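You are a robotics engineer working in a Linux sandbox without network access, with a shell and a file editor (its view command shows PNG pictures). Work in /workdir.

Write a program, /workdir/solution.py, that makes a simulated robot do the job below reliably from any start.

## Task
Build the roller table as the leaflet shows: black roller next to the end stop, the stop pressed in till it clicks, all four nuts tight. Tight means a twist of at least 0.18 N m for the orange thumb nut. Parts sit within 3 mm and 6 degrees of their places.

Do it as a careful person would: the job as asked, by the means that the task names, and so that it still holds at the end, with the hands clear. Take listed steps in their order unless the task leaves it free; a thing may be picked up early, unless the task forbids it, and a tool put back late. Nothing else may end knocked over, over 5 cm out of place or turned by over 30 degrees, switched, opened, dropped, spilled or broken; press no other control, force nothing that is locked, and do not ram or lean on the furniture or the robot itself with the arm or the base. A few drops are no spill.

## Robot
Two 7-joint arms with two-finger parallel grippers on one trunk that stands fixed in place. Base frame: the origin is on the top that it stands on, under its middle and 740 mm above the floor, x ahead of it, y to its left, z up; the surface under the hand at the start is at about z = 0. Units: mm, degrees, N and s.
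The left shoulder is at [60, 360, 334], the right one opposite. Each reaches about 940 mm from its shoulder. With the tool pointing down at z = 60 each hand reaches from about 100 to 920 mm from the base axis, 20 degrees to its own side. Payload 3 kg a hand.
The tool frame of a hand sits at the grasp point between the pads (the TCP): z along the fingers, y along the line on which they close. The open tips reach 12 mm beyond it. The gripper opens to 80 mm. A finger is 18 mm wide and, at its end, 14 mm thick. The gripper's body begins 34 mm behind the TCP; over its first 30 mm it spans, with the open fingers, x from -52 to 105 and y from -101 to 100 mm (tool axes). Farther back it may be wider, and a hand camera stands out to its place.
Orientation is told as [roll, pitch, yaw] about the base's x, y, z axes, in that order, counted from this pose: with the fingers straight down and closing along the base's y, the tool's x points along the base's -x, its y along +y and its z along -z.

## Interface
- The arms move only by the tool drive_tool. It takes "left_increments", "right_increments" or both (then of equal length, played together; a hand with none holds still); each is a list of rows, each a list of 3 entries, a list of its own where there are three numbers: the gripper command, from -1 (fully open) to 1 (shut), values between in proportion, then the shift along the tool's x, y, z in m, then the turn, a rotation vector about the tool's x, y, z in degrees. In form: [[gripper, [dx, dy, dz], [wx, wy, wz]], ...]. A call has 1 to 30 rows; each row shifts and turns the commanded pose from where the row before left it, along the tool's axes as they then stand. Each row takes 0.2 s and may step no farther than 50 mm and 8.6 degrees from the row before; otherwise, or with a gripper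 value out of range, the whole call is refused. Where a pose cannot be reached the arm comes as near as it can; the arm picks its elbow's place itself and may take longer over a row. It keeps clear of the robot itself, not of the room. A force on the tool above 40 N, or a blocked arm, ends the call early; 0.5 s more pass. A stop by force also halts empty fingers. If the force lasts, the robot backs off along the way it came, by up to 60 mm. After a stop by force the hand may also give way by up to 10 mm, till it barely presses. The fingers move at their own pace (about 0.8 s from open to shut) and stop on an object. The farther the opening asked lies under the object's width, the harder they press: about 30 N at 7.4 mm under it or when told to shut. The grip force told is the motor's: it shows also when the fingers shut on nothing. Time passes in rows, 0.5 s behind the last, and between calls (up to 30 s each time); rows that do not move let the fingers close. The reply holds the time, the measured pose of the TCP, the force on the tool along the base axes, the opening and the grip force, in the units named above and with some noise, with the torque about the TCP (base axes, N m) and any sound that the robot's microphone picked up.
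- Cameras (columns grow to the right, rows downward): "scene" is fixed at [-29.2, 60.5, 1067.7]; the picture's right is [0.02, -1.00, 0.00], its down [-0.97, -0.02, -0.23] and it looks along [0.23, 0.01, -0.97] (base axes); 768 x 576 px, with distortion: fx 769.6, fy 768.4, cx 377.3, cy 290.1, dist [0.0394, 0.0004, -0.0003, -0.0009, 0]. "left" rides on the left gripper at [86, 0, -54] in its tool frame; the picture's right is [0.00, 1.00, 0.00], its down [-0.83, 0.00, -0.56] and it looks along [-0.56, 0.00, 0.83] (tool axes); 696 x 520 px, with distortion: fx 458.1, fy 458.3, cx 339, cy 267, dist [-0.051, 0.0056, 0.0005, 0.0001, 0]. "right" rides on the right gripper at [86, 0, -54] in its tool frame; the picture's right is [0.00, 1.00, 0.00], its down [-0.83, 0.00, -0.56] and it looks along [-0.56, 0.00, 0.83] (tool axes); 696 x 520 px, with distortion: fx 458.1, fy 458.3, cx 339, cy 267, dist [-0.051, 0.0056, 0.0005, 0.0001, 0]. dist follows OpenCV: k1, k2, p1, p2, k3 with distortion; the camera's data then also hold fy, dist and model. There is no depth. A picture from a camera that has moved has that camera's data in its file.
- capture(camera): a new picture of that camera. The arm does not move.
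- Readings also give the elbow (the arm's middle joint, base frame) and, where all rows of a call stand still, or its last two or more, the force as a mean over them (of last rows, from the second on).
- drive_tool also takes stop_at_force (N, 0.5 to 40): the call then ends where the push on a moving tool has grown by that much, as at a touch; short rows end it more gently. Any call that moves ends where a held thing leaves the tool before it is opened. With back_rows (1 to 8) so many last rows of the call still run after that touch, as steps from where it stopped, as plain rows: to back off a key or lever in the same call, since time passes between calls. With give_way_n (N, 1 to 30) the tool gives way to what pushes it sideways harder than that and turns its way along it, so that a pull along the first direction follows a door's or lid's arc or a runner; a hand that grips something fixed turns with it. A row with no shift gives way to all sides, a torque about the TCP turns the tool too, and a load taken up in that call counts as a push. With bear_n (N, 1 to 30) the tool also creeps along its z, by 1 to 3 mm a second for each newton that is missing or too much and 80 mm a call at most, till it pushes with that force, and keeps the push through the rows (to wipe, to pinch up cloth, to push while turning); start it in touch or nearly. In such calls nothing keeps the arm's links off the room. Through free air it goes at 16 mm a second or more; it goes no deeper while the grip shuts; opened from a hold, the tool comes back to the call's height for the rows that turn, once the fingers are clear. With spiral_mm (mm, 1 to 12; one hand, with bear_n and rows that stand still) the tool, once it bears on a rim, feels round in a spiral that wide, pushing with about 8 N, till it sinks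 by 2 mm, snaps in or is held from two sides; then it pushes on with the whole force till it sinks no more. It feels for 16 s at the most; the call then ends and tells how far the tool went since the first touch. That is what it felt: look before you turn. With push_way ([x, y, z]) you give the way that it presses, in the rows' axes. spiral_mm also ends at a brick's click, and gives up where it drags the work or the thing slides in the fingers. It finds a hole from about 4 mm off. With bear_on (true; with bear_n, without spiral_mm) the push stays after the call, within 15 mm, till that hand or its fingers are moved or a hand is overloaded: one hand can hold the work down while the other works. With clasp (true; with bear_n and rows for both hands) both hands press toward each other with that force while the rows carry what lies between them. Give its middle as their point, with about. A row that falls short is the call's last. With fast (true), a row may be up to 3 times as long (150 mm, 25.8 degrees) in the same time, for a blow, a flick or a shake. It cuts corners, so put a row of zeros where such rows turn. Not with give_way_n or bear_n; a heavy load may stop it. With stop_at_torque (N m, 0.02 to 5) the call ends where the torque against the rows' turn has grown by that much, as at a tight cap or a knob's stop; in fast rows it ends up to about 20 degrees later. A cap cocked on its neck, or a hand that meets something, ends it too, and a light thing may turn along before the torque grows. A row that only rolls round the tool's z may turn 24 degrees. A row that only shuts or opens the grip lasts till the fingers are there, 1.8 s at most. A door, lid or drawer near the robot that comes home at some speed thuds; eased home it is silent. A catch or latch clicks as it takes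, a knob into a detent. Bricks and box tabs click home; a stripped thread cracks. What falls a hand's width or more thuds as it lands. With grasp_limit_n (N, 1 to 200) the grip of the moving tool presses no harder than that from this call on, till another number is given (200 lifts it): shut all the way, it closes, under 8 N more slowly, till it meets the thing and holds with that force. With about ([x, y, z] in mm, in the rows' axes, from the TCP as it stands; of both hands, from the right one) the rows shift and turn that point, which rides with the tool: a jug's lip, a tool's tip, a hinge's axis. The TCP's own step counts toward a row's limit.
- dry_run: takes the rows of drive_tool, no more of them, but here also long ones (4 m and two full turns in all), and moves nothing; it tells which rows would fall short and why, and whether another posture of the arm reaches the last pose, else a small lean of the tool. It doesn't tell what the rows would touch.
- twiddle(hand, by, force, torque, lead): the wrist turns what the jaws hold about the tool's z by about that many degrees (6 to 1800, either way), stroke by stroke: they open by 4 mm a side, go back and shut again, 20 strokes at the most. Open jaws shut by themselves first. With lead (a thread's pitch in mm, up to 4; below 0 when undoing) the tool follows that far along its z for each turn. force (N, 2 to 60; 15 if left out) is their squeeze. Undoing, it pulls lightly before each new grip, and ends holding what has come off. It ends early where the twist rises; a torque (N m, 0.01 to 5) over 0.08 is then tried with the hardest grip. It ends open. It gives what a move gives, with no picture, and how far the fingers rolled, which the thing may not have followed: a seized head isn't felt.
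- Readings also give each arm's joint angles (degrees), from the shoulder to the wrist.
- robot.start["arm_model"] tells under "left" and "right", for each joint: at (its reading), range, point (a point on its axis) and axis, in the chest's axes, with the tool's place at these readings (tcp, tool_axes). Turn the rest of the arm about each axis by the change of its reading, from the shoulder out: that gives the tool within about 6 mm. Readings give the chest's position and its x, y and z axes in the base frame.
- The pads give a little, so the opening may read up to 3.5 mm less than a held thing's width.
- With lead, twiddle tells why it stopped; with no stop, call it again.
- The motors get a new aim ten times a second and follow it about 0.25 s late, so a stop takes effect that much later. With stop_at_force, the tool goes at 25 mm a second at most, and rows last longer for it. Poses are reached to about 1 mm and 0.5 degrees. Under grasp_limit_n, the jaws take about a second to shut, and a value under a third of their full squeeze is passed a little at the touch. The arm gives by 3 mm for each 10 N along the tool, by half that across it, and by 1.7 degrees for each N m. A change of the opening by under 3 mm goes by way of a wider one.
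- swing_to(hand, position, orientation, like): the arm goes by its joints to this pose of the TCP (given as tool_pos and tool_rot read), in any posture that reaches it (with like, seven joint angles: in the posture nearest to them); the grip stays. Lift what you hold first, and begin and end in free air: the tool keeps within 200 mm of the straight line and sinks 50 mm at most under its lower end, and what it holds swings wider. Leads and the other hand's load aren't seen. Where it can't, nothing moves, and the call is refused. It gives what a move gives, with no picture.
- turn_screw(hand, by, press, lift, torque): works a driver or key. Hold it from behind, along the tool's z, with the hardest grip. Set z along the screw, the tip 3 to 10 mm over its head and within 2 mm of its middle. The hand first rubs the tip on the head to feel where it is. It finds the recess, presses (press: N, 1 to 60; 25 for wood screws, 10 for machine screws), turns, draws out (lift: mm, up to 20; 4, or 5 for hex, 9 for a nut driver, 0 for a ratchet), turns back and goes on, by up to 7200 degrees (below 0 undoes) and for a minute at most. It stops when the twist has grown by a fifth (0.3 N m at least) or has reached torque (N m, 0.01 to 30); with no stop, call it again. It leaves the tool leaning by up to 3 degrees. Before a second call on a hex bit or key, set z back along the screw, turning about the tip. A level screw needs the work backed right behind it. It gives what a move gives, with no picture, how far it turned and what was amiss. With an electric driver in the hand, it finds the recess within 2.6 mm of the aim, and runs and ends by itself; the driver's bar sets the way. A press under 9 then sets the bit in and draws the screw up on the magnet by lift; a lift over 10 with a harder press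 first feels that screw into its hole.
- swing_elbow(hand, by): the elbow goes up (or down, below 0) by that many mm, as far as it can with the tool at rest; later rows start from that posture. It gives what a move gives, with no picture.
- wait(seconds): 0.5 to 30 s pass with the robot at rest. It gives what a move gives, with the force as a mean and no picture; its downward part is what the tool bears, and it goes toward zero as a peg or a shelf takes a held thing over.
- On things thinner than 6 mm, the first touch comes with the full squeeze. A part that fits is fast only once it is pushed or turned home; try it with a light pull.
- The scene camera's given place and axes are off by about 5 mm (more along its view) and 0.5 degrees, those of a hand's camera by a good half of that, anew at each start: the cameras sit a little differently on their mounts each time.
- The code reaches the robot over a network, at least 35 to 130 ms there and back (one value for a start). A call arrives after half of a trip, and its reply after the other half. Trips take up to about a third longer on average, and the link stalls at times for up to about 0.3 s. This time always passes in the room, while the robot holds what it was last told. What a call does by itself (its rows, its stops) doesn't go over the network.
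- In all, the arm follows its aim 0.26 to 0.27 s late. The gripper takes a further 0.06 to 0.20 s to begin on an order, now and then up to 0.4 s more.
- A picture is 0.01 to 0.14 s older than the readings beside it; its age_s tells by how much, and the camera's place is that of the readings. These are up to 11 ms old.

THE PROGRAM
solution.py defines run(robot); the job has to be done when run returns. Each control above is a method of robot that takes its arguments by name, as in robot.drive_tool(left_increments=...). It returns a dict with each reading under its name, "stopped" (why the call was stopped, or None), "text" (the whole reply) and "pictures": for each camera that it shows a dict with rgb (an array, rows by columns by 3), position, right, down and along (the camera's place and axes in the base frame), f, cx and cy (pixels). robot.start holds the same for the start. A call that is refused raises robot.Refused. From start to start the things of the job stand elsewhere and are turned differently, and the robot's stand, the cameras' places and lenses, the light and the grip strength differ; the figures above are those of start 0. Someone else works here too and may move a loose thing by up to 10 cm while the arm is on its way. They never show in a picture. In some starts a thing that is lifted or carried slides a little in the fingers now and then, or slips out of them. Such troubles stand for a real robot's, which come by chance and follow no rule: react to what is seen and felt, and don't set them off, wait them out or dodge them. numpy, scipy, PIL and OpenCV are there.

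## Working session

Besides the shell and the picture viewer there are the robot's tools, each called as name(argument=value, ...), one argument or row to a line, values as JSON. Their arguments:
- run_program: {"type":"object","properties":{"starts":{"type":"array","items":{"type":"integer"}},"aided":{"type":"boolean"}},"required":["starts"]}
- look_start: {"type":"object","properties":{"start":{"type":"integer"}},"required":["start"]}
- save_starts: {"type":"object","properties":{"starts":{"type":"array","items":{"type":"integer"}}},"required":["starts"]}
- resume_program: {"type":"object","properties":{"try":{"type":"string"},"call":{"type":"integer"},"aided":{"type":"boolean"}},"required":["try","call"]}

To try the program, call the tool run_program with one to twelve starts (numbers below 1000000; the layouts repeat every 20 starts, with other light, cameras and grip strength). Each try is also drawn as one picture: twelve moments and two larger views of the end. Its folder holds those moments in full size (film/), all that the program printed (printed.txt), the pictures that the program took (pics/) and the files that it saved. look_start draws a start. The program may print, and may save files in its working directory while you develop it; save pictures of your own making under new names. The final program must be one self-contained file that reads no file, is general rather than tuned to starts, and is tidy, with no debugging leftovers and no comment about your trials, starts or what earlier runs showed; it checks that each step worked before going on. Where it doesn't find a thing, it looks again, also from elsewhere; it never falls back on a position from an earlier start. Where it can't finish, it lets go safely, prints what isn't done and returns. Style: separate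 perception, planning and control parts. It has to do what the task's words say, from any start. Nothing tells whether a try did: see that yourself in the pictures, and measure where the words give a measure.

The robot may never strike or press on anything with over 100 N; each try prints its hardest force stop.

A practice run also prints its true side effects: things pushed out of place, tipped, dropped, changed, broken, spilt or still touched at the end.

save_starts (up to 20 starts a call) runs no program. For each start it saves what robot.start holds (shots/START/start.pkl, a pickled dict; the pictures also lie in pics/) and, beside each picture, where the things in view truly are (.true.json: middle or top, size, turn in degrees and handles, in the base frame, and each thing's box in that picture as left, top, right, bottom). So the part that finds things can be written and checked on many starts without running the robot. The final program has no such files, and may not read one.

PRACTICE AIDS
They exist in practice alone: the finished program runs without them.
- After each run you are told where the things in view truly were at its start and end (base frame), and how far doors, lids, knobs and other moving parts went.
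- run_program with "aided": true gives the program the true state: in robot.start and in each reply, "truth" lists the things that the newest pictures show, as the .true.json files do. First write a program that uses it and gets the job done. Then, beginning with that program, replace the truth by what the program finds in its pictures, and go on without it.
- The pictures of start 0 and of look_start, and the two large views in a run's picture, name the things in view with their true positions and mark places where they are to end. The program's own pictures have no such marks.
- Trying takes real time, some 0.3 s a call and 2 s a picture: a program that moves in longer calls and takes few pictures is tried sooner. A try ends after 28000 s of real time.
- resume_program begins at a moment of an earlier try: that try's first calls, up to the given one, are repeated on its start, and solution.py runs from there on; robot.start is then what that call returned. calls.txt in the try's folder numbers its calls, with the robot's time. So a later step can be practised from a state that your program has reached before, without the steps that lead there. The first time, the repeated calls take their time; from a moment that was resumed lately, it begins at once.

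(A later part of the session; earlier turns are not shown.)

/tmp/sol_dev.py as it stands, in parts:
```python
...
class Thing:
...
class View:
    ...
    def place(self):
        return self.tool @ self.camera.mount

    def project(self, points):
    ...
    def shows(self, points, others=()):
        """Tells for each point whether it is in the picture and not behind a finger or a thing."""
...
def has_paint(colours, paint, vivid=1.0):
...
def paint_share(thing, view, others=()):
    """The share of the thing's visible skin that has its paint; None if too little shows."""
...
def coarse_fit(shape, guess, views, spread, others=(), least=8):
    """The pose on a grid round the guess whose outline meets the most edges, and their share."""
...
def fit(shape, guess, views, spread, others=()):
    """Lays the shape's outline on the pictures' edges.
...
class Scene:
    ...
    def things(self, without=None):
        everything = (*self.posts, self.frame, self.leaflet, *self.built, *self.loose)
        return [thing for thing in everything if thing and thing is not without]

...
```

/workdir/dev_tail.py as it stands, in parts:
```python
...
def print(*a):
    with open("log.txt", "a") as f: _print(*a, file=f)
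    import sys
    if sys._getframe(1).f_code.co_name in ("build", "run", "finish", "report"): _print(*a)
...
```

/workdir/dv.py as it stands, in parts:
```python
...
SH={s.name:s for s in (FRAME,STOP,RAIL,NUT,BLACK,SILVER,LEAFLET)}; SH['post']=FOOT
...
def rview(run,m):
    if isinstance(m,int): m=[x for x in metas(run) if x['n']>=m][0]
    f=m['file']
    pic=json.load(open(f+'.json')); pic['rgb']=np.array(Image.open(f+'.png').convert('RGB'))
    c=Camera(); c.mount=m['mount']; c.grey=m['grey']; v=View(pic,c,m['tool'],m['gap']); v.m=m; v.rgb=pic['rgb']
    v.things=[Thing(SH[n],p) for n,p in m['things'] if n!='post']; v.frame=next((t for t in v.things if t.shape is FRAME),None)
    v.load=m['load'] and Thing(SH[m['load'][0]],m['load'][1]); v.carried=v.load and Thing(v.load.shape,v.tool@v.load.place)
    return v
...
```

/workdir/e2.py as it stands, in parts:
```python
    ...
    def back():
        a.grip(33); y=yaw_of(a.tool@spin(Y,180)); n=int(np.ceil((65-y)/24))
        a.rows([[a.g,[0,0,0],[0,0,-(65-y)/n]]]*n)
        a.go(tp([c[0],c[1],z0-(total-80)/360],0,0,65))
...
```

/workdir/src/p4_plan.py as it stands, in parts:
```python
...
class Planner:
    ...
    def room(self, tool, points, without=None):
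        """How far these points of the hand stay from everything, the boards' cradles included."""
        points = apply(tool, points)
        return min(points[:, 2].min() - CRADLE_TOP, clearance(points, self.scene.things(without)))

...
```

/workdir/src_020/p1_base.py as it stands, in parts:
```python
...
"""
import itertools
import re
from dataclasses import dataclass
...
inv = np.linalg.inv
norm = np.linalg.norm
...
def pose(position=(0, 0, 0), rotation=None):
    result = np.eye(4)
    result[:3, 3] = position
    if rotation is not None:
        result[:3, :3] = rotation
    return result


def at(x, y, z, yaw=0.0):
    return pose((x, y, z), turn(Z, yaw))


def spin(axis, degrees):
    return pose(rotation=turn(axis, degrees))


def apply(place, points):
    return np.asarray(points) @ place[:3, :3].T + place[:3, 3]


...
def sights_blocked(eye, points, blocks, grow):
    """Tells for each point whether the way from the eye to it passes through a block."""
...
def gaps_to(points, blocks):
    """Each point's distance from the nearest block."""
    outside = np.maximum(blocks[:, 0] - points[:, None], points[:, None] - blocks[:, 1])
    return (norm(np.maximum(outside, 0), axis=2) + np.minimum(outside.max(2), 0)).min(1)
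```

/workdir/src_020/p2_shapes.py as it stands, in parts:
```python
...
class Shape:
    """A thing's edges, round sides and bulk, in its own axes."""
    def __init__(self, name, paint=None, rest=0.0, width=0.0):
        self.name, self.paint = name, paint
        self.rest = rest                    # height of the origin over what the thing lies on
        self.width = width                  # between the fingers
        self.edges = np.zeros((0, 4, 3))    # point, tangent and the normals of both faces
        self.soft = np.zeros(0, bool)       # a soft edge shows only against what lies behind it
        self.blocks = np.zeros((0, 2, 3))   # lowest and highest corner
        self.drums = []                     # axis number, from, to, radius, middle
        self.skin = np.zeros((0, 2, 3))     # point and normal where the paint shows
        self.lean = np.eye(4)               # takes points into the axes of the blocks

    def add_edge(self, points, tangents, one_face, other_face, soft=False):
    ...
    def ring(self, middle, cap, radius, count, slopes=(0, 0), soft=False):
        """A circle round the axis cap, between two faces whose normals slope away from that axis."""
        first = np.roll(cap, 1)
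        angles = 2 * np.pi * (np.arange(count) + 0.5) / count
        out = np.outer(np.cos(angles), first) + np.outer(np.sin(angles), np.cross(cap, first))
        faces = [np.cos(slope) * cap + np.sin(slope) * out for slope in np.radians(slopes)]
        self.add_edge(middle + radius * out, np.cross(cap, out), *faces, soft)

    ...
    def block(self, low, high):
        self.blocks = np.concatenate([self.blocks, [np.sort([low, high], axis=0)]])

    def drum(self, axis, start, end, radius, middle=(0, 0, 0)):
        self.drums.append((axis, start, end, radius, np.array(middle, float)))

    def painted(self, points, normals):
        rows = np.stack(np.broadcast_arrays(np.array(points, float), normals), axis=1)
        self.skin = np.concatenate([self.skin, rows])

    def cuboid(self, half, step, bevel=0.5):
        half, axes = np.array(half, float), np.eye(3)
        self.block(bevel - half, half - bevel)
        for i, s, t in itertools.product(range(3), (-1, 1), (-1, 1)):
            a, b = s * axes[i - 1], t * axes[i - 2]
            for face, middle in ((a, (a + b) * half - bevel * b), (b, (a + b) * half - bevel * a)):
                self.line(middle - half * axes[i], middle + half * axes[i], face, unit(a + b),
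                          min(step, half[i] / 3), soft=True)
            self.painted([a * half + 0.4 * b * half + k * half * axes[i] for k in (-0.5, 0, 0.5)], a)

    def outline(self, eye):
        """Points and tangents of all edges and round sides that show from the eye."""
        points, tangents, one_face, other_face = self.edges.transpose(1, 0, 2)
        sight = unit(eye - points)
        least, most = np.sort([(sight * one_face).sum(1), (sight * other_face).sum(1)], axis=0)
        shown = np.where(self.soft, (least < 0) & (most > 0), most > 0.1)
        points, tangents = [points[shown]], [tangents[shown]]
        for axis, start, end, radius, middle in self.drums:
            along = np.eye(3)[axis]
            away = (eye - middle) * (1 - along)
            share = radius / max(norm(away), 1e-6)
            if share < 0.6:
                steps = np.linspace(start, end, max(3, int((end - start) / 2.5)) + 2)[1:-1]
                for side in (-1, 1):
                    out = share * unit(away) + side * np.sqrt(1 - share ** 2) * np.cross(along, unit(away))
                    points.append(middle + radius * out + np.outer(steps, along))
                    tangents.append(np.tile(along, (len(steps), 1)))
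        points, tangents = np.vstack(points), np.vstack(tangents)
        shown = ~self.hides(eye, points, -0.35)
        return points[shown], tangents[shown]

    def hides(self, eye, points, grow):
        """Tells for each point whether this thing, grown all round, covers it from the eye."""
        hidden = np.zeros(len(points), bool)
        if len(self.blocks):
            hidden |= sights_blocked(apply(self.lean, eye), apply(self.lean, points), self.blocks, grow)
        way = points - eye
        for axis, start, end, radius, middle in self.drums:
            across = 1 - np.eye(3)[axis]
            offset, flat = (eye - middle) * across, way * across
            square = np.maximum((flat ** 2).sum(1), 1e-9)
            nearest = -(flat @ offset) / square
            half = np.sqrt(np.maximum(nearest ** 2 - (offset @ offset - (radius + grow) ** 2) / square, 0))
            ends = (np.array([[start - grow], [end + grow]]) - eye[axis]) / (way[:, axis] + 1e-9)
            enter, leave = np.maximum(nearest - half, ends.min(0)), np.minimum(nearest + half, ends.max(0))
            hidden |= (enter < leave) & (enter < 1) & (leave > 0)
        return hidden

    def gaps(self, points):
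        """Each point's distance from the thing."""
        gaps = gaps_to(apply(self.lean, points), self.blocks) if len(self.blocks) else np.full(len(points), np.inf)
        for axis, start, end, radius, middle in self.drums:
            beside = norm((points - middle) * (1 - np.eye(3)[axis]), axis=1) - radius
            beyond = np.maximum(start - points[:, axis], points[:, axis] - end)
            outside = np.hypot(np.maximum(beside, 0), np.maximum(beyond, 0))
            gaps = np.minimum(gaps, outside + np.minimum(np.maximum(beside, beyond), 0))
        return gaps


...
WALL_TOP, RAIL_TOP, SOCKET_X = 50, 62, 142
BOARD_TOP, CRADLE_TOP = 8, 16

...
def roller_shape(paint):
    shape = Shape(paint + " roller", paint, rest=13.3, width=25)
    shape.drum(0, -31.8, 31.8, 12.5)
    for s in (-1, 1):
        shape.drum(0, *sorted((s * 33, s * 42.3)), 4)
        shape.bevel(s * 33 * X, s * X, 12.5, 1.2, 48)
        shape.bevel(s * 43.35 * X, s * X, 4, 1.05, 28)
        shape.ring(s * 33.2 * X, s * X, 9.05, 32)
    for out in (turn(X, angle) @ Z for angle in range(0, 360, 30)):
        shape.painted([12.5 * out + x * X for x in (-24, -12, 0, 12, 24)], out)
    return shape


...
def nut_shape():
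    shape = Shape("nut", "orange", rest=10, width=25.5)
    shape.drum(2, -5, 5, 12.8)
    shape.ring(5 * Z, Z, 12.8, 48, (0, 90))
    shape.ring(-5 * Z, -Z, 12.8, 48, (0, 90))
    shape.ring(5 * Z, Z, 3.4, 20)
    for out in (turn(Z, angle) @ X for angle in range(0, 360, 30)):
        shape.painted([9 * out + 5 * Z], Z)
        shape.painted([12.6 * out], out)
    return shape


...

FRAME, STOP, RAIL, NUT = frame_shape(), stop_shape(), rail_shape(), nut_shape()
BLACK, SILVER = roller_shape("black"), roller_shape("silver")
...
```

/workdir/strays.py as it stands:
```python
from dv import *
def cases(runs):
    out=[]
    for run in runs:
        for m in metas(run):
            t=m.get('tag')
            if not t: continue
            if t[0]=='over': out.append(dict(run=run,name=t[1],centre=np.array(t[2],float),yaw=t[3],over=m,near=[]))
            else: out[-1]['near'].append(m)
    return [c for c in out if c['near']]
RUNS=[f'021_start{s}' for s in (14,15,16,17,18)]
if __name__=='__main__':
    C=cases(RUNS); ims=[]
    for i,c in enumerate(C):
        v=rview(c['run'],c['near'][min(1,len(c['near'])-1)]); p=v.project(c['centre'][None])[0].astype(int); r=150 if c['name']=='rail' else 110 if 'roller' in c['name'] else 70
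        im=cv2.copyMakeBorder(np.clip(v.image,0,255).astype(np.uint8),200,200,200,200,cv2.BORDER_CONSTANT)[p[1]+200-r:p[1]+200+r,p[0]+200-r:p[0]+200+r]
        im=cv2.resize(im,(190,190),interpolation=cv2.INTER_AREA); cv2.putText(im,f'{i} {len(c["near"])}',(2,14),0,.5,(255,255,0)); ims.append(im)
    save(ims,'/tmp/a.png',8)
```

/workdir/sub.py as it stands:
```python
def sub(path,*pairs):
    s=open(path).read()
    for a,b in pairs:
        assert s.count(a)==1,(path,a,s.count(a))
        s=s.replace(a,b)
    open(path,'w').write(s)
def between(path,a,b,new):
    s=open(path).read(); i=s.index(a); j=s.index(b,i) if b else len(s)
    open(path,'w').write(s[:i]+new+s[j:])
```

```bash
cd /workdir && python - <<'E'
from sub import *
sub('src/p1_base.py',("import itertools\n","import copy\nimport itertools\n"))
sub('src/p2_shapes.py',
("""        self.name, self.paint = name, paint
""","""        self.name, self.paint, self.kind = name, paint, self
"""),
("""        self.lean = np.eye(4)               # takes points into the axes of the blocks
""","""        self.lean = np.eye(4)               # takes points into the axes of the blocks and drums
        self.likes = [np.eye(4), spin(Z, 180)]      # turns that leave it looking the same
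        self.round = None                   # the axis about which it is round

    def turned(self, rotation, width):
        \"\"\"The same thing turned in its axes, to be gripped in another way.\"\"\"
        shape = copy.copy(self)
        shape.width, shape.lean = width, inv(rotation)
        shape.edges, shape.skin = apply(rotation, self.edges), apply(rotation, self.skin)
        return shape
"""),
("""        self.block(bevel - half, half - bevel)
""","""        self.block(bevel - half, half - bevel)
        self.likes += [spin(X, 180), spin(Y, 180)]
"""),
("""        points, tangents = [points[shown]], [tangents[shown]]
        for axis, start, end, radius, middle in self.drums:
            along = np.eye(3)[axis]
            away = (eye - middle) * (1 - along)
""","""        points, tangents, back = [points[shown]], [tangents[shown]], inv(self.lean)
        for axis, start, end, radius, middle in self.drums:
            along = np.eye(3)[axis]
            away = (apply(self.lean, eye) - middle) * (1 - along)
"""),
("""                    points.append(middle + radius * out + np.outer(steps, along))
                    tangents.append(np.tile(along, (len(steps), 1)))
""","""                    points.append(apply(back, middle + radius * out + np.outer(steps, along)))
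                    tangents.append(np.tile(back[:3, axis], (len(steps), 1)))
"""),
("""        hidden = np.zeros(len(points), bool)
        if len(self.blocks):
            hidden |= sights_blocked(apply(self.lean, eye), apply(self.lean, points), self.blocks, grow)
""","""        eye, points, hidden = apply(self.lean, eye), apply(self.lean, points), np.zeros(len(points), bool)
        if len(self.blocks):
            hidden |= sights_blocked(eye, points, self.blocks, grow)
"""),
("""        gaps = gaps_to(apply(self.lean, points), self.blocks) if len(self.blocks) else np.full(len(points), np.inf)
""","""        points = apply(self.lean, points)
        gaps = gaps_to(points, self.blocks) if len(self.blocks) else np.full(len(points), np.inf)
"""),
("""    shape.drum(0, -31.8, 31.8, 12.5)
""","""    shape.round = X
    shape.drum(0, -31.8, 31.8, 12.5)
"""),
("""    shape.drum(2, -5, 5, 12.8)
    shape.ring(5 * Z, Z, 12.8, 48, (0, 90))
    shape.ring(-5 * Z, -Z, 12.8, 48, (0, 90))
    shape.ring(5 * Z, Z, 3.4, 20)
""","""    shape.round, shape.likes = Z, [spin(Z, angle) for angle in range(0, 360, 15)]
    shape.drum(2, -5, 5, 12.8)
    shape.drum(2, -10, -5, 7)
    shape.ring(5 * Z, Z, 12.8, 48, (0, 90))
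    shape.ring(-5 * Z, -Z, 12.8, 48, (0, 90))
    shape.ring(-10 * Z, -Z, 7, 30, (0, 90))
    shape.ring(5 * Z, Z, 3.4, 20)
    shape.ring(-10 * Z, -Z, 3.4, 20)
"""),
("""        shape.painted([9 * out + 5 * Z], Z)
""","""        shape.painted([9 * out + 5 * Z], Z)
        shape.painted([10 * out - 5 * Z], -Z)
"""),
("""FRAME, STOP, RAIL, NUT = frame""","""def plain_block(name, low, high):
    shape = Shape(name)
    shape.block(low, high)
    return shape


BOARD = plain_block("board", (-135, -85, -8), (135, 85, 0))
CRADLE = plain_block("cradle", (-20, -14, 0), (20, 14, 8))      # under a roller
POCKET = plain_block("pocket", (-28, -10, 0), (28, 10, 9))      # round the end stop's foot
FRAME, STOP, RAIL, NUT = frame"""),
("BOARD_TOP, CRADLE_TOP = 8, 16","BOARD_TOP, RAIL_ON_BOARD = 8, 66"))
sub('src/p4_plan.py',("points[:, 2].min() - CRADLE_TOP","points[:, 2].min() - 16"))
E
cat > stray_dev.py <<'E'
from strays import *
import time
def leanings(kind):
    """Turns of a part from level, close enough together to be fitted from."""
    steps = {NUT: ([0], range(0, 181, 20), range(0, 360, 24)), STOP: (range(0, 180, 30), (-25, 0, 25, 90), range(0, 180, 20)),
             RAIL: (range(0, 180, 30), range(-12, 13, 4), [0])}.get(kind, ([0], range(-40, 41, 16), [0]))
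    return [spin(Z, yaw) @ spin(Y, pitch) @ spin(X, roll) for roll, pitch, yaw in itertools.product(*steps) if pitch % 180 or not (kind is NUT and yaw)]

def find_stray(kind, seed, eye, views, others, log=None):
    sight = (eye - seed[:3, 3]) / (eye[2] - seed[2, 3])
    guesses = [pose((height - seed[2, 3]) * sight) @ seed @ leaning for height in range(6, 80, 7) for leaning in leanings(kind)]
    body = np.vstack([apply(guess, 0.85 * kind.skin[::2, 0]) for guess in guesses])
    paint = np.zeros(len(guesses))
    for view in views:
        colours = view.colours(view.project(body).reshape(len(guesses), -1, 2))
        paint += (has_paint(colours, kind.paint) | ~view.shows(body, others).reshape(len(guesses), -1)).mean(1)
    places = [guesses[i] for i in np.argsort(-paint)[:160]]
    swing = {NUT: (12, 12, 0), STOP: (15, 13, 10), RAIL: (15, 2.5, 2.5)}.get(kind, (0, 9, 8))
    shift = (25 if kind is RAIL else 7, 7, 7)
    for spread, keep in (((*shift, 0, 0, 0), 50), ((0, 0, 0, *swing), 30), (np.r_[shift, swing] / 3, 8)):
        rough = [coarse_fit(kind, place, views, np.array(spread, float), others, 40) for place in places]
        places = [place for place, _ in sorted(rough, key=lambda result: -result[1])[:keep]]
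    fits = [fit(kind, fit(kind, place, views, np.r_[shift, swing] / 3, others).place, views, np.r_[shift, swing] / 5, others) for place in places]
    return sorted(fits, key=lambda f: -(f.score - 0.3) * f.count)
def setup(c):
    ov = rview(c['run'], c['over']); V = [rview(c['run'], m) for m in c['near']]; kind = SH[c['name']]
    return ov, V, kind
if __name__ == '__main__':
    C = cases(RUNS); sel = [int(a) for a in sys.argv[2:]] or range(int(sys.argv[1]), len(C), 2); R = {}
    rng = np.random.default_rng(0)
    for i in sel:
        c = C[i]; ov, V, kind = setup(c); t0 = time.time()
        others = [ov.frame] + [t for t in ov.things[2:] if t.shape is not kind or norm(t.middle - c['centre']) > 10]
        others = [t for t in others if t.shape is FRAME or abs(t.middle[2] - 8 - t.shape.rest) < .01]
        seed = at(*(c['centre'] + np.r_[rng.normal(0, 2, 2), 0]), c['yaw'] + (0 if kind in (RAIL, NUT) else 90) + rng.normal(0, 1 if kind is RAIL else 3))
        F = find_stray(kind, seed, ov.place[:3, 3], V, others); f = F[0]
        mid = apply(f.place, (0, 0, -2.5 * (kind is NUT)))
        print(i, kind.name[:6], len(V), _err := np.round(mid - c['centre'], 1), 'up', np.round(f.place[2, :3], 2), f'sup {f.support:.2f} sc {f.score:.2f} n {f.count}', [round(paint_share(Thing(kind, f.place), v, others) or -1, 1) for v in V], f'{time.time() - t0:.0f}s', flush=True)
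        pickle.dump(f.place, open(f'/tmp/stray{i}.pkl', 'wb'))
E
export OMP_NUM_THREADS=1 OPENBLAS_NUM_THREADS=1; python stray_dev.py 0 > /tmp/o0 2>&1 & sleep 2; python stray_dev.py 1 > /tmp/o1 2>&1; wait; cat /tmp/o0 /tmp/o1 | sed 's/np.float64(\([^)]*\))/\1/g' | sort -n
```

```text
0 end st 4 [ 2.   3.9 -9.1] up [ 0.04  0.65 -0.76] sup 0.71 sc 0.54 n 150 [1.0, 1.0, 1.0, 1.0] 4s
1 black  3 [-3.2  4.1 13.5] up [-0.07  0.    1.  ] sup 0.43 sc 0.29 n 423 [0.9, 1.0, 1.0] 3s
2 silver 3 [ 0.3 -0.3 -0.8] up [-0. -0.  1.] sup 0.99 sc 0.76 n 360 [1.0, 1.0, 1.0] 3s
3 rail 4 [-0.8  0.2  0.1] up [ 0.08  0.62 -0.78] sup 0.87 sc 0.64 n 497 [1.0, 1.0, 1.0, 1.0] 7s
4 rail 4 [-0.3  0.2 -0.2] up [ 0.25 -0.16  0.95] sup 0.82 sc 0.61 n 568 [1.0, 1.0, 1.0, 1.0] 8s
5 nut 3 [ -5.8   1.7 -15. ] up [-0.51 -0.08  0.85] sup 0.67 sc 0.51 n 69 [0.7, 0.7, 0.7] 3s
6 nut 3 [ 0.6  0.1 -0.9] up [-0.7   0.07  0.71] sup 0.93 sc 0.67 n 296 [1.0, 1.0, 1.0] 4s
7 nut 3 [-0.4 -0.3 -0.5] up [-0.02  0.03  1.  ] sup 0.75 sc 0.59 n 254 [0.7, 0.8, 1.0] 3s
8 end st 4 [-0.1  0.2 -0.1] up [-0. -0.  1.] sup 0.93 sc 0.72 n 277 [1.0, 1.0, 1.0, 1.0] 5s
9 black  4 [-0.  -0.5 -0.3] up [-0.07  0.01  1.  ] sup 0.89 sc 0.69 n 505 [1.0, 1.0, 1.0, 1.0] 4s
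10 silver 1 [-0.2  0.1 -1. ] up [-0.  0.  1.] sup 0.98 sc 0.85 n 136 [1.0] 1s
11 silver 3 [ 0.5  0.3 -0.1] up [-0.01 -0.    1.  ] sup 0.98 sc 0.82 n 405 [1.0, 1.0, 1.0] 3s
12 silver 1 [ 0.2  0.2 -1. ] up [0. 0. 1.] sup 0.99 sc 0.87 n 136 [1.0] 1s
13 rail 4 [0.6 0.  0.7] up [ 0.14  0.19 -0.97] sup 0.80 sc 0.63 n 620 [1.0, 1.0, 1.0, 1.0] 7s
14 rail 4 [ 0.   0.1 -0.1] up [-0.04 -0.14  0.99] sup 0.95 sc 0.77 n 640 [1.0, 1.0, 1.0, 1.0] 9s
15 nut 4 [ 0.1 -0.4  0.6] up [-0.86  0.1   0.51] sup 0.85 sc 0.61 n 356 [1.0, 1.0, 1.0, 1.0] 4s
16 nut 2 [ 1.1 -0.3  0.5] up [-0.1   0.01  1.  ] sup 0.86 sc 0.64 n 168 [1.0, 1.0] 3s
17 nut 4 [ 0.1 -0.3  0.1] up [0.08 0.17 0.98] sup 0.95 sc 0.69 n 357 [1.0, 1.0, 1.0, 1.0] 3s
18 end st 4 [-1.   4.3 -9.5] up [-0.02  0.66 -0.75] sup 0.82 sc 0.65 n 147 [1.0, 1.0, 1.0, -1] 4s
19 black  4 [-0.1  0.  -1.3] up [ 0.11 -0.02  0.99] sup 0.47 sc 0.33 n 528 [1.0, 1.0, 0.9, 1.0] 5s
20 silver 4 [ 0.2  0.6 -0.5] up [0. 0. 1.] sup 0.85 sc 0.59 n 586 [1.0, 1.0, 1.0, 1.0] 4s
21 silver 4 [ 0.1 -0.3 -0.1] up [-0.15 -0.01  0.99] sup 0.94 sc 0.68 n 550 [1.0, 1.0, 1.0, 1.0] 5s
22 silver 4 [-0.4  0.   0.2] up [-0.01  0.    1.  ] sup 0.81 sc 0.59 n 542 [1.0, 1.0, 1.0, 1.0] 4s
23 rail 4 [0.4 0.3 0.6] up [-0.    1.    0.02] sup 0.96 sc 0.64 n 529 [1.0, 1.0, 1.0, 1.0] 8s
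24 nut 4 [-0.1  0.2  0.4] up [-0.65  0.18  0.74] sup 0.87 sc 0.62 n 413 [1.0, 1.0, 0.9, 1.0] 6s
25 nut 3 [ 0.3  0.2 -0.8] up [ 0.   -0.01  1.  ] sup 0.92 sc 0.65 n 224 [1.0, 1.0, 1.0] 3s
26 nut 4 [  3.1   6.3 -19.1] up [-0.67 -0.07  0.74] sup 0.49 sc 0.38 n 159 [0.7, 0.3, 0.6, 1.0] 4s
27 end st 4 [-0.7 -0.5 -1.8] up [-0.53  0.85 -0.02] sup 0.69 sc 0.54 n 200 [1.0, 1.0, 1.0, 1.0] 4s
28 black  3 [-0.4 -0.3  0.2] up [-0.01 -0.    1.  ] sup 0.88 sc 0.63 n 400 [1.0, 1.0, 1.0] 3s
29 silver 3 [-0.   0.4  0. ] up [-0.01  0.    1.  ] sup 0.98 sc 0.76 n 404 [1.0, 1.0, 1.0] 3s
30 silver 3 [-0.2  0.4  0.8] up [ 0.06 -0.01  1.  ] sup 0.94 sc 0.70 n 383 [1.0, 1.0, 1.0] 3s
31 rail 4 [-0.1  0.  -0.1] up [0.   0.02 1.  ] sup 0.95 sc 0.67 n 628 [1.0, 1.0, 1.0, 1.0] 10s
32 nut 4 [  4.7   4.5 -10.2] up [-0.36 -0.14  0.92] sup 0.54 sc 0.41 n 291 [1.0, 0.5, 1.0, 1.0] 4s
33 nut 4 [-0.3  0.4 -0.6] up [ 0.   -0.02 -1.  ] sup 0.93 sc 0.67 n 425 [1.0, 1.0, -1, 1.0] 5s
34 end st 4 [0.3 0.1 0.4] up [-0.  1. -0.] sup 1.00 sc 0.80 n 251 [1.0, 1.0, 1.0, 1.0] 5s
35 black  4 [-6.2 -4.2 19.5] up [0.42 0.   0.91] sup 0.27 sc 0.20 n 568 [0.8, 0.5, 0.8, 0.7] 6s
36 silver 4 [ 0.4 -0.1  0. ] up [0. 0. 1.] sup 0.86 sc 0.60 n 568 [1.0, 1.0, 1.0, 1.0] 5s
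37 silver 2 [-12.7  -4.4 -19.7] up [ 0.66 -0.1   0.75] sup 0.32 sc 0.23 n 143 [0.8, 0.6] 3s
38 rail 4 [-0.4 -0.1  0.5] up [ 0.   -0.01  1.  ] sup 0.88 sc 0.66 n 608 [1.0, 1.0, 1.0, 1.0] 11s
39 rail 4 [-0.1  0.3  0.1] up [0.   0.02 1.  ] sup 0.84 sc 0.61 n 610 [1.0, 1.0, 1.0, 1.0] 10s
40 nut 4 [ -4.2  -8.4 -16.9] up [-0.87 -0.05  0.48] sup 0.57 sc 0.41 n 159 [0.6, 0.6, -1, -1] 4s
41 nut 3 [ 0.1 -0.5  1. ] up [-0.69  0.16  0.71] sup 0.78 sc 0.54 n 274 [1.0, 1.0, 1.0] 3s
42 nut 3 [-0.2  0.2 -2.5] up [-0.1   0.02 -0.99] sup 0.86 sc 0.63 n 312 [1.0, 1.0, 1.0] 4s
```

```bash
cd /workdir && ls && wc -l src/*.py && cat mkdev.sh && cat src/p1_base.py src/p2_shapes.py
```

```text
cal.pkl
camu.py
dev_tail.py
dv.py
e1.py
e2.py
e3.py
ef.py
exp_fine.py
exp_head.py
geo.py
head.py
kin.py
lg.sh
mk.sh
mkdev.sh
mont.py
nuts.py
pics
pr.sh
rect.py
runs
shots
sm.py
sm2.py
solution.py
src
src_014
src_020
start0
stray_dev.py
strays.py
sub.py
t1.py
t2.py
t3.py
t4.py
t5.py
tplan.py
x1.py
x2.py
x3.py
x4.py
x5.py
   86 src/p1_base.py
  249 src/p2_shapes.py
  486 src/p3_see.py
  300 src/p4_plan.py
  142 src/p5_control.py
  399 src/p6_job.py
 1662 total
#!/bin/bash
cat src/p*.py dev_tail.py $1 > solution.py; python -m pyflakes solution.py 2>/dev/null | head; python -c "import solution"
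"""Builds the roller table: end stop, black roller, five silver rollers, two rails, four nuts.

The file has five parts: geometry, the things' shapes, perception, planning and control,
followed by the job itself.  Lengths are in mm and angles in degrees; a pose is a 4 x 4 matrix.
"""
import copy
import itertools
import re
from dataclasses import dataclass

import cv2
import numpy as np
from scipy import ndimage
from scipy.optimize import least_squares
from scipy.spatial.transform import Rotation

# ======================================================================================
# Geometry
# ======================================================================================

X, Y, Z = np.eye(3)
inv = np.linalg.inv
norm = np.linalg.norm


def turn(axis, degrees):
    return cv2.Rodrigues(np.radians(degrees) * np.asarray(axis, float))[0]


def pose(position=(0, 0, 0), rotation=None):
    result = np.eye(4)
    result[:3, 3] = position
    if rotation is not None:
        result[:3, :3] = rotation
    return result


def at(x, y, z, yaw=0.0):
    return pose((x, y, z), turn(Z, yaw))


def spin(axis, degrees):
    return pose(rotation=turn(axis, degrees))


def apply(place, points):
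    return np.asarray(points) @ place[:3, :3].T + place[:3, 3]


def nudged(place, change):
    """The pose shifted along and turned about its own axes by six numbers."""
    return place @ pose(change[:3], turn(change[3:], 1))


def change_between(a, b):
    """The six numbers that nudge pose a to pose b."""
    step = inv(a) @ b
    return np.r_[step[:3, 3], Rotation.from_matrix(step[:3, :3]).as_rotvec(degrees=True)]


def raised(place, height):
    return pose(height * Z) @ place


def yaw_of(place):
    return np.degrees(np.arctan2(place[1, 0], place[0, 0]))


def unit(vectors):
    return vectors / np.maximum(norm(vectors, axis=-1, keepdims=True), 1e-9)


def sights_blocked(eye, points, blocks, grow):
    """Tells for each point whether the way from the eye to it passes through a block."""
    way = points - eye
    way = np.where(np.abs(way) < 1e-9, 1e-9, way)[:, None]
    a, b = (blocks[:, 0] - grow - eye) / way, (blocks[:, 1] + grow - eye) / way
    enter, leave = np.minimum(a, b).max(2), np.maximum(a, b).min(2)
    return ((enter < leave) & (enter < 1) & (leave > 0)).any(1)


def gaps_to(points, blocks):
    """Each point's distance from the nearest block."""
    outside = np.maximum(blocks[:, 0] - points[:, None], points[:, None] - blocks[:, 1])
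    return (norm(np.maximum(outside, 0), axis=2) + np.minimum(outside.max(2), 0)).min(1)


# ======================================================================================
# Shapes.  Each thing has x along its length and z up; the fingers close along its y.
# ======================================================================================

class Shape:
    """A thing's edges, round sides and bulk, in its own axes."""

    def __init__(self, name, paint=None, rest=0.0, width=0.0):
        self.name, self.paint, self.kind = name, paint, self
        self.rest = rest                    # height of the origin over what the thing lies on
        self.width = width                  # between the fingers
        self.edges = np.zeros((0, 4, 3))    # point, tangent and the normals of both faces
        self.soft = np.zeros(0, bool)       # a soft edge shows only against what lies behind it
        self.blocks = np.zeros((0, 2, 3))   # lowest and highest corner
        self.drums = []                     # axis number, from, to, radius, middle
        self.skin = np.zeros((0, 2, 3))     # point and normal where the paint shows
        self.lean = np.eye(4)               # takes points into the axes of the blocks and drums
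        self.likes = [np.eye(4), spin(Z, 180)]      # turns that leave it looking the same
        self.round = None                   # the axis about which it is round

    def turned(self, rotation, width):
        """The same thing turned in its axes, to be gripped in another way."""
        shape = copy.copy(self)
        shape.width, shape.lean = width, inv(rotation)
        shape.edges, shape.skin = apply(rotation, self.edges), apply(rotation, self.skin)
        return shape

    def add_edge(self, points, tangents, one_face, other_face, soft=False):
        rows = np.stack(np.broadcast_arrays(points, tangents, one_face, other_face), axis=1)
        self.edges, self.soft = np.concatenate([self.edges, rows]), np.r_[self.soft, [soft] * len(rows)]

    def line(self, a, b, one_face, other_face=None, step=4.0, soft=False):
        a, b = np.array(a, float), np.array(b, float)
        count = max(2, int(norm(b - a) / step))
        points = a + np.outer((np.arange(count) + 1) / (count + 1), b - a)
        self.add_edge(points, unit(b - a), one_face, one_face if other_face is None else other_face, soft)

    def ring(self, middle, cap, radius, count, slopes=(0, 0), soft=False):
        """A circle round the axis cap, between two faces whose normals slope away from that axis."""
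        first = np.roll(cap, 1)
        angles = 2 * np.pi * (np.arange(count) + 0.5) / count
        out = np.outer(np.cos(angles), first) + np.outer(np.sin(angles), np.cross(cap, first))
        faces = [np.cos(slope) * cap + np.sin(slope) * out for slope in np.radians(slopes)]
        self.add_edge(middle + radius * out, np.cross(cap, out), *faces, soft)

    def bevel(self, middle, cap, radius, width, count):
        """The bevelled end of a round thing."""
        self.ring(middle, cap, radius - width, count, (0, 45), soft=True)
        self.ring(middle - width * cap, cap, radius, count, (45, 90), soft=True)

    def block(self, low, high):
        self.blocks = np.concatenate([self.blocks, [np.sort([low, high], axis=0)]])

    def drum(self, axis, start, end, radius, middle=(0, 0, 0)):
        self.drums.append((axis, start, end, radius, np.array(middle, float)))

    def painted(self, points, normals):
        rows = np.stack(np.broadcast_arrays(np.array(points, float), normals), axis=1)
        self.skin = np.concatenate([self.skin, rows])

    def cuboid(self, half, step, bevel=0.5):
        half, axes = np.array(half, float), np.eye(3)
        self.block(bevel - half, half - bevel)
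        self.likes += [spin(X, 180), spin(Y, 180)]
        for i, s, t in itertools.product(range(3), (-1, 1), (-1, 1)):
            a, b = s * axes[i - 1], t * axes[i - 2]
            for face, middle in ((a, (a + b) * half - bevel * b), (b, (a + b) * half - bevel * a)):
                self.line(middle - half * axes[i], middle + half * axes[i], face, unit(a + b),
                          min(step, half[i] / 3), soft=True)
            self.painted([a * half + 0.4 * b * half + k * half * axes[i] for k in (-0.5, 0, 0.5)], a)

    def outline(self, eye):
        """Points and tangents of all edges and round sides that show from the eye."""
        points, tangents, one_face, other_face = self.edges.transpose(1, 0, 2)
        sight = unit(eye - points)
        least, most = np.sort([(sight * one_face).sum(1), (sight * other_face).sum(1)], axis=0)
        shown = np.where(self.soft, (least < 0) & (most > 0), most > 0.1)
        points, tangents, back = [points[shown]], [tangents[shown]], inv(self.lean)
        for axis, start, end, radius, middle in self.drums:
            along = np.eye(3)[axis]
            away = (apply(self.lean, eye) - middle) * (1 - along)
            share = radius / max(norm(away), 1e-6)
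            if share < 0.6:
                steps = np.linspace(start, end, max(3, int((end - start) / 2.5)) + 2)[1:-1]
                for side in (-1, 1):
                    out = share * unit(away) + side * np.sqrt(1 - share ** 2) * np.cross(along, unit(away))
                    points.append(apply(back, middle + radius * out + np.outer(steps, along)))
                    tangents.append(np.tile(back[:3, axis], (len(steps), 1)))
        points, tangents = np.vstack(points), np.vstack(tangents)
        shown = ~self.hides(eye, points, -0.35)
        return points[shown], tangents[shown]

    def hides(self, eye, points, grow):
        """Tells for each point whether this thing, grown all round, covers it from the eye."""
        eye, points, hidden = apply(self.lean, eye), apply(self.lean, points), np.zeros(len(points), bool)
        if len(self.blocks):
            hidden |= sights_blocked(eye, points, self.blocks, grow)
        way = points - eye
        for axis, start, end, radius, middle in self.drums:
            across = 1 - np.eye(3)[axis]
            offset, flat = (eye - middle) * across, way * across
            square = np.maximum((flat ** 2).sum(1), 1e-9)
            nearest = -(flat @ offset) / square
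            half = np.sqrt(np.maximum(nearest ** 2 - (offset @ offset - (radius + grow) ** 2) / square, 0))
            ends = (np.array([[start - grow], [end + grow]]) - eye[axis]) / (way[:, axis] + 1e-9)
            enter, leave = np.maximum(nearest - half, ends.min(0)), np.minimum(nearest + half, ends.max(0))
            hidden |= (enter < leave) & (enter < 1) & (leave > 0)
        return hidden

    def gaps(self, points):
        """Each point's distance from the thing."""
        points = apply(self.lean, points)
        gaps = gaps_to(points, self.blocks) if len(self.blocks) else np.full(len(points), np.inf)
        for axis, start, end, radius, middle in self.drums:
            beside = norm((points - middle) * (1 - np.eye(3)[axis]), axis=1) - radius
            beyond = np.maximum(start - points[:, axis], points[:, axis] - end)
            outside = np.hypot(np.maximum(beside, 0), np.maximum(beyond, 0))
            gaps = np.minimum(gaps, outside + np.minimum(np.maximum(beside, beyond), 0))
        return gaps


SLOTS = (100, 60, 20, -20, -60, -100)       # along the frame, the first next to the end stop
STUD_X, STUD_Y, STUD_TOP = 80, 44, 71
WALL_TOP, RAIL_TOP, SOCKET_X = 50, 62, 142
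BOARD_TOP, RAIL_ON_BOARD = 8, 66


def frame_shape():
    shape = Shape("frame", "green")
    shape.block((-131.5, -62.5, 0), (158.5, 62.5, 14))
    shape.block((SOCKET_X - 10.4, -27.4, 0), (SOCKET_X + 10.4, 27.4, 43))
    shape.line((-131.5, -34, 14), (-131.5, 34, 14), Z, -X)
    slots = np.sort(SLOTS)
    for s in (-1, 1):
        shape.block((-126, s * 44.6, 0), (157, s * 54, WALL_TOP))
        shape.block((-126, s * 35, 0), (157, s * 54, 37.3))
        shape.line((-126, s * 54, WALL_TOP), (157, s * 54, WALL_TOP), Z, s * Y, 6)
        shape.line((-126, s * 54, 14), (157, s * 54, 14), s * Y, step=9)
        shape.line((-126, s * 35, 14), (125, s * 35, 14), -s * Y, step=9)
        shape.line((-131.5, s * 62.5, 3), (158.5, s * 62.5, 3), s * Y, step=12)
        for a, b in zip(np.r_[-126, slots + 6.2], np.r_[slots - 6.2, 157]):
            shape.block((a, s * 35, 0), (b, s * 54, WALL_TOP))
            shape.line((a, s * 35, WALL_TOP), (b, s * 35, WALL_TOP), Z, -s * Y)
        for x in slots:
            shape.line((x - 4, s * 44.6, WALL_TOP), (x + 4, s * 44.6, WALL_TOP), Z, -s * Y)
            for k in (-1, 1):
                shape.line((x + k * 6.2, s * 35, WALL_TOP), (x + k * 6.2, s * 44.6, WALL_TOP), Z, step=3)
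                shape.line((x + k * 4.4, s * 35, 48.2), (x + k * 4.4, s * 44.6, 48.2), unit(Z - k * X), step=3)
                shape.line((x + k * 4.4, s * 35, 37.3), (x + k * 4.4, s * 35, 48.2), -s * Y, step=3)
        for k, x in ((-1, -126), (1, 157)):
            shape.line((x, s * 35, WALL_TOP), (x, s * 54, WALL_TOP), Z, k * X, 2.5)
            shape.line((x, s * 54, 14), (x, s * 54, WALL_TOP), s * Y, k * X)
            shape.line((x, s * 35, 14), (x, s * 35, WALL_TOP), -s * Y, k * X, 6)
            shape.drum(2, WALL_TOP, STUD_TOP - 1, 3, (k * STUD_X, s * STUD_Y, 0))
        shape.line((SOCKET_X + s * 10.4, -27.4, 44), (SOCKET_X + s * 10.4, 27.4, 44), Z, s * X)
        shape.line((SOCKET_X - 8, s * 27.4, 44), (SOCKET_X + 8, s * 27.4, 44), Z, s * Y)
        shape.painted([(SOCKET_X + s * 9, y, 44) for y in (-20, -10, 0, 10, 20)], Z)
    return shape


def roller_shape(paint):
    shape = Shape(paint + " roller", paint, rest=13.3, width=25)
    shape.round = X
    shape.drum(0, -31.8, 31.8, 12.5)
    for s in (-1, 1):
        shape.drum(0, *sorted((s * 33, s * 42.3)), 4)
        shape.bevel(s * 33 * X, s * X, 12.5, 1.2, 48)
        shape.bevel(s * 43.35 * X, s * X, 4, 1.05, 28)
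        shape.ring(s * 33.2 * X, s * X, 9.05, 32)
    for out in (turn(X, angle) @ Z for angle in range(0, 360, 30)):
        shape.painted([12.5 * out + x * X for x in (-24, -12, 0, 12, 24)], out)
    return shape


def stop_shape():
    shape = Shape("end stop", "pink", rest=25, width=12)
    shape.cuboid((23, 6, 25), 3)
    return shape


def rail_shape():
    shape = Shape("rail", "purple", rest=6, width=18)
    shape.cuboid((120, 9, 6), 5)
    for x, z in itertools.product((-STUD_X, STUD_X), (-1, 1)):
        shape.ring(x * X + 6 * z * Z, z * Z, 3.9, 20)
    return shape


def nut_shape():
    shape = Shape("nut", "orange", rest=10, width=25.5)
    shape.round, shape.likes = Z, [spin(Z, angle) for angle in range(0, 360, 15)]
    shape.drum(2, -5, 5, 12.8)
    shape.drum(2, -10, -5, 7)
    shape.ring(5 * Z, Z, 12.8, 48, (0, 90))
    shape.ring(-5 * Z, -Z, 12.8, 48, (0, 90))
    shape.ring(-10 * Z, -Z, 7, 30, (0, 90))
    shape.ring(5 * Z, Z, 3.4, 20)
    shape.ring(-10 * Z, -Z, 3.4, 20)
    for out in (turn(Z, angle) @ X for angle in range(0, 360, 30)):
        shape.painted([9 * out + 5 * Z], Z)
        shape.painted([10 * out - 5 * Z], -Z)
        shape.painted([12.6 * out], out)
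    return shape


def leaflet_shape():
    """An A3 sheet that leans back on its stand; the origin is under the middle of its foot."""
    shape = Shape("leaflet")
    sheet = pose(4 * Z, turn(X, 60))
    shape.lean = inv(sheet)
    shape.block((-210, 0, -160), (210, 297, 0))
    for x, low, high in ((-210, 0, 297), (210, 0, 297), (106, 47, 85), (196, 47, 85),
                         *((100.7 * column, 8, 270) for column in range(-2, 3))):
        shape.line(*apply(sheet, [(x, low, 0), (x, high, 0)]), sheet[:3, 2], step=6)
    for y, left, right in ((0, -210, 210), (139, -201, 201), (47, 106, 196), (85, 106, 196)):
        shape.line(*apply(sheet, [(left, y, 0), (right, y, 0)]), sheet[:3, 2], step=6)
    return shape


def post_shape(radius):
    """The foot of an arm, or the stand between the arms."""
    shape = Shape("post")
    shape.drum(2, 0, 420, radius)
    shape.drum(2, 0, 40, 80)
    return shape


def plain_block(name, low, high):
    shape = Shape(name)
    shape.block(low, high)
    return shape


BOARD = plain_block("board", (-135, -85, -8), (135, 85, 0))
CRADLE = plain_block("cradle", (-20, -14, 0), (20, 14, 8))      # under a roller
POCKET = plain_block("pocket", (-28, -10, 0), (28, 10, 9))      # round the end stop's foot
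FRAME, STOP, RAIL, NUT = frame_shape(), stop_shape(), rail_shape(), nut_shape()
BLACK, SILVER = roller_shape("black"), roller_shape("silver")
LEAFLET, FOOT, STAND = leaflet_shape(), post_shape(75), post_shape(28)

ROLLERS = BLACK, SILVER

# The leaflet's steps: each part with its pose in the frame's axes.
STEPS = [(STOP, at(SOCKET_X, 0, 55, 90)),
         *((SILVER if i else BLACK, at(x, 0, 41.3, 90)) for i, x in enumerate(SLOTS)),
         *((RAIL, at(0, y, WALL_TOP + RAIL.rest)) for y in (STUD_Y, -STUD_Y)),
         *((NUT, at(x, y, RAIL_TOP + NUT.rest)) for y in (STUD_Y, -STUD_Y) for x in (STUD_X, -STUD_X))]
THREAD = 5.6    # a nut stands this much over its seat when its thread begins to take
```

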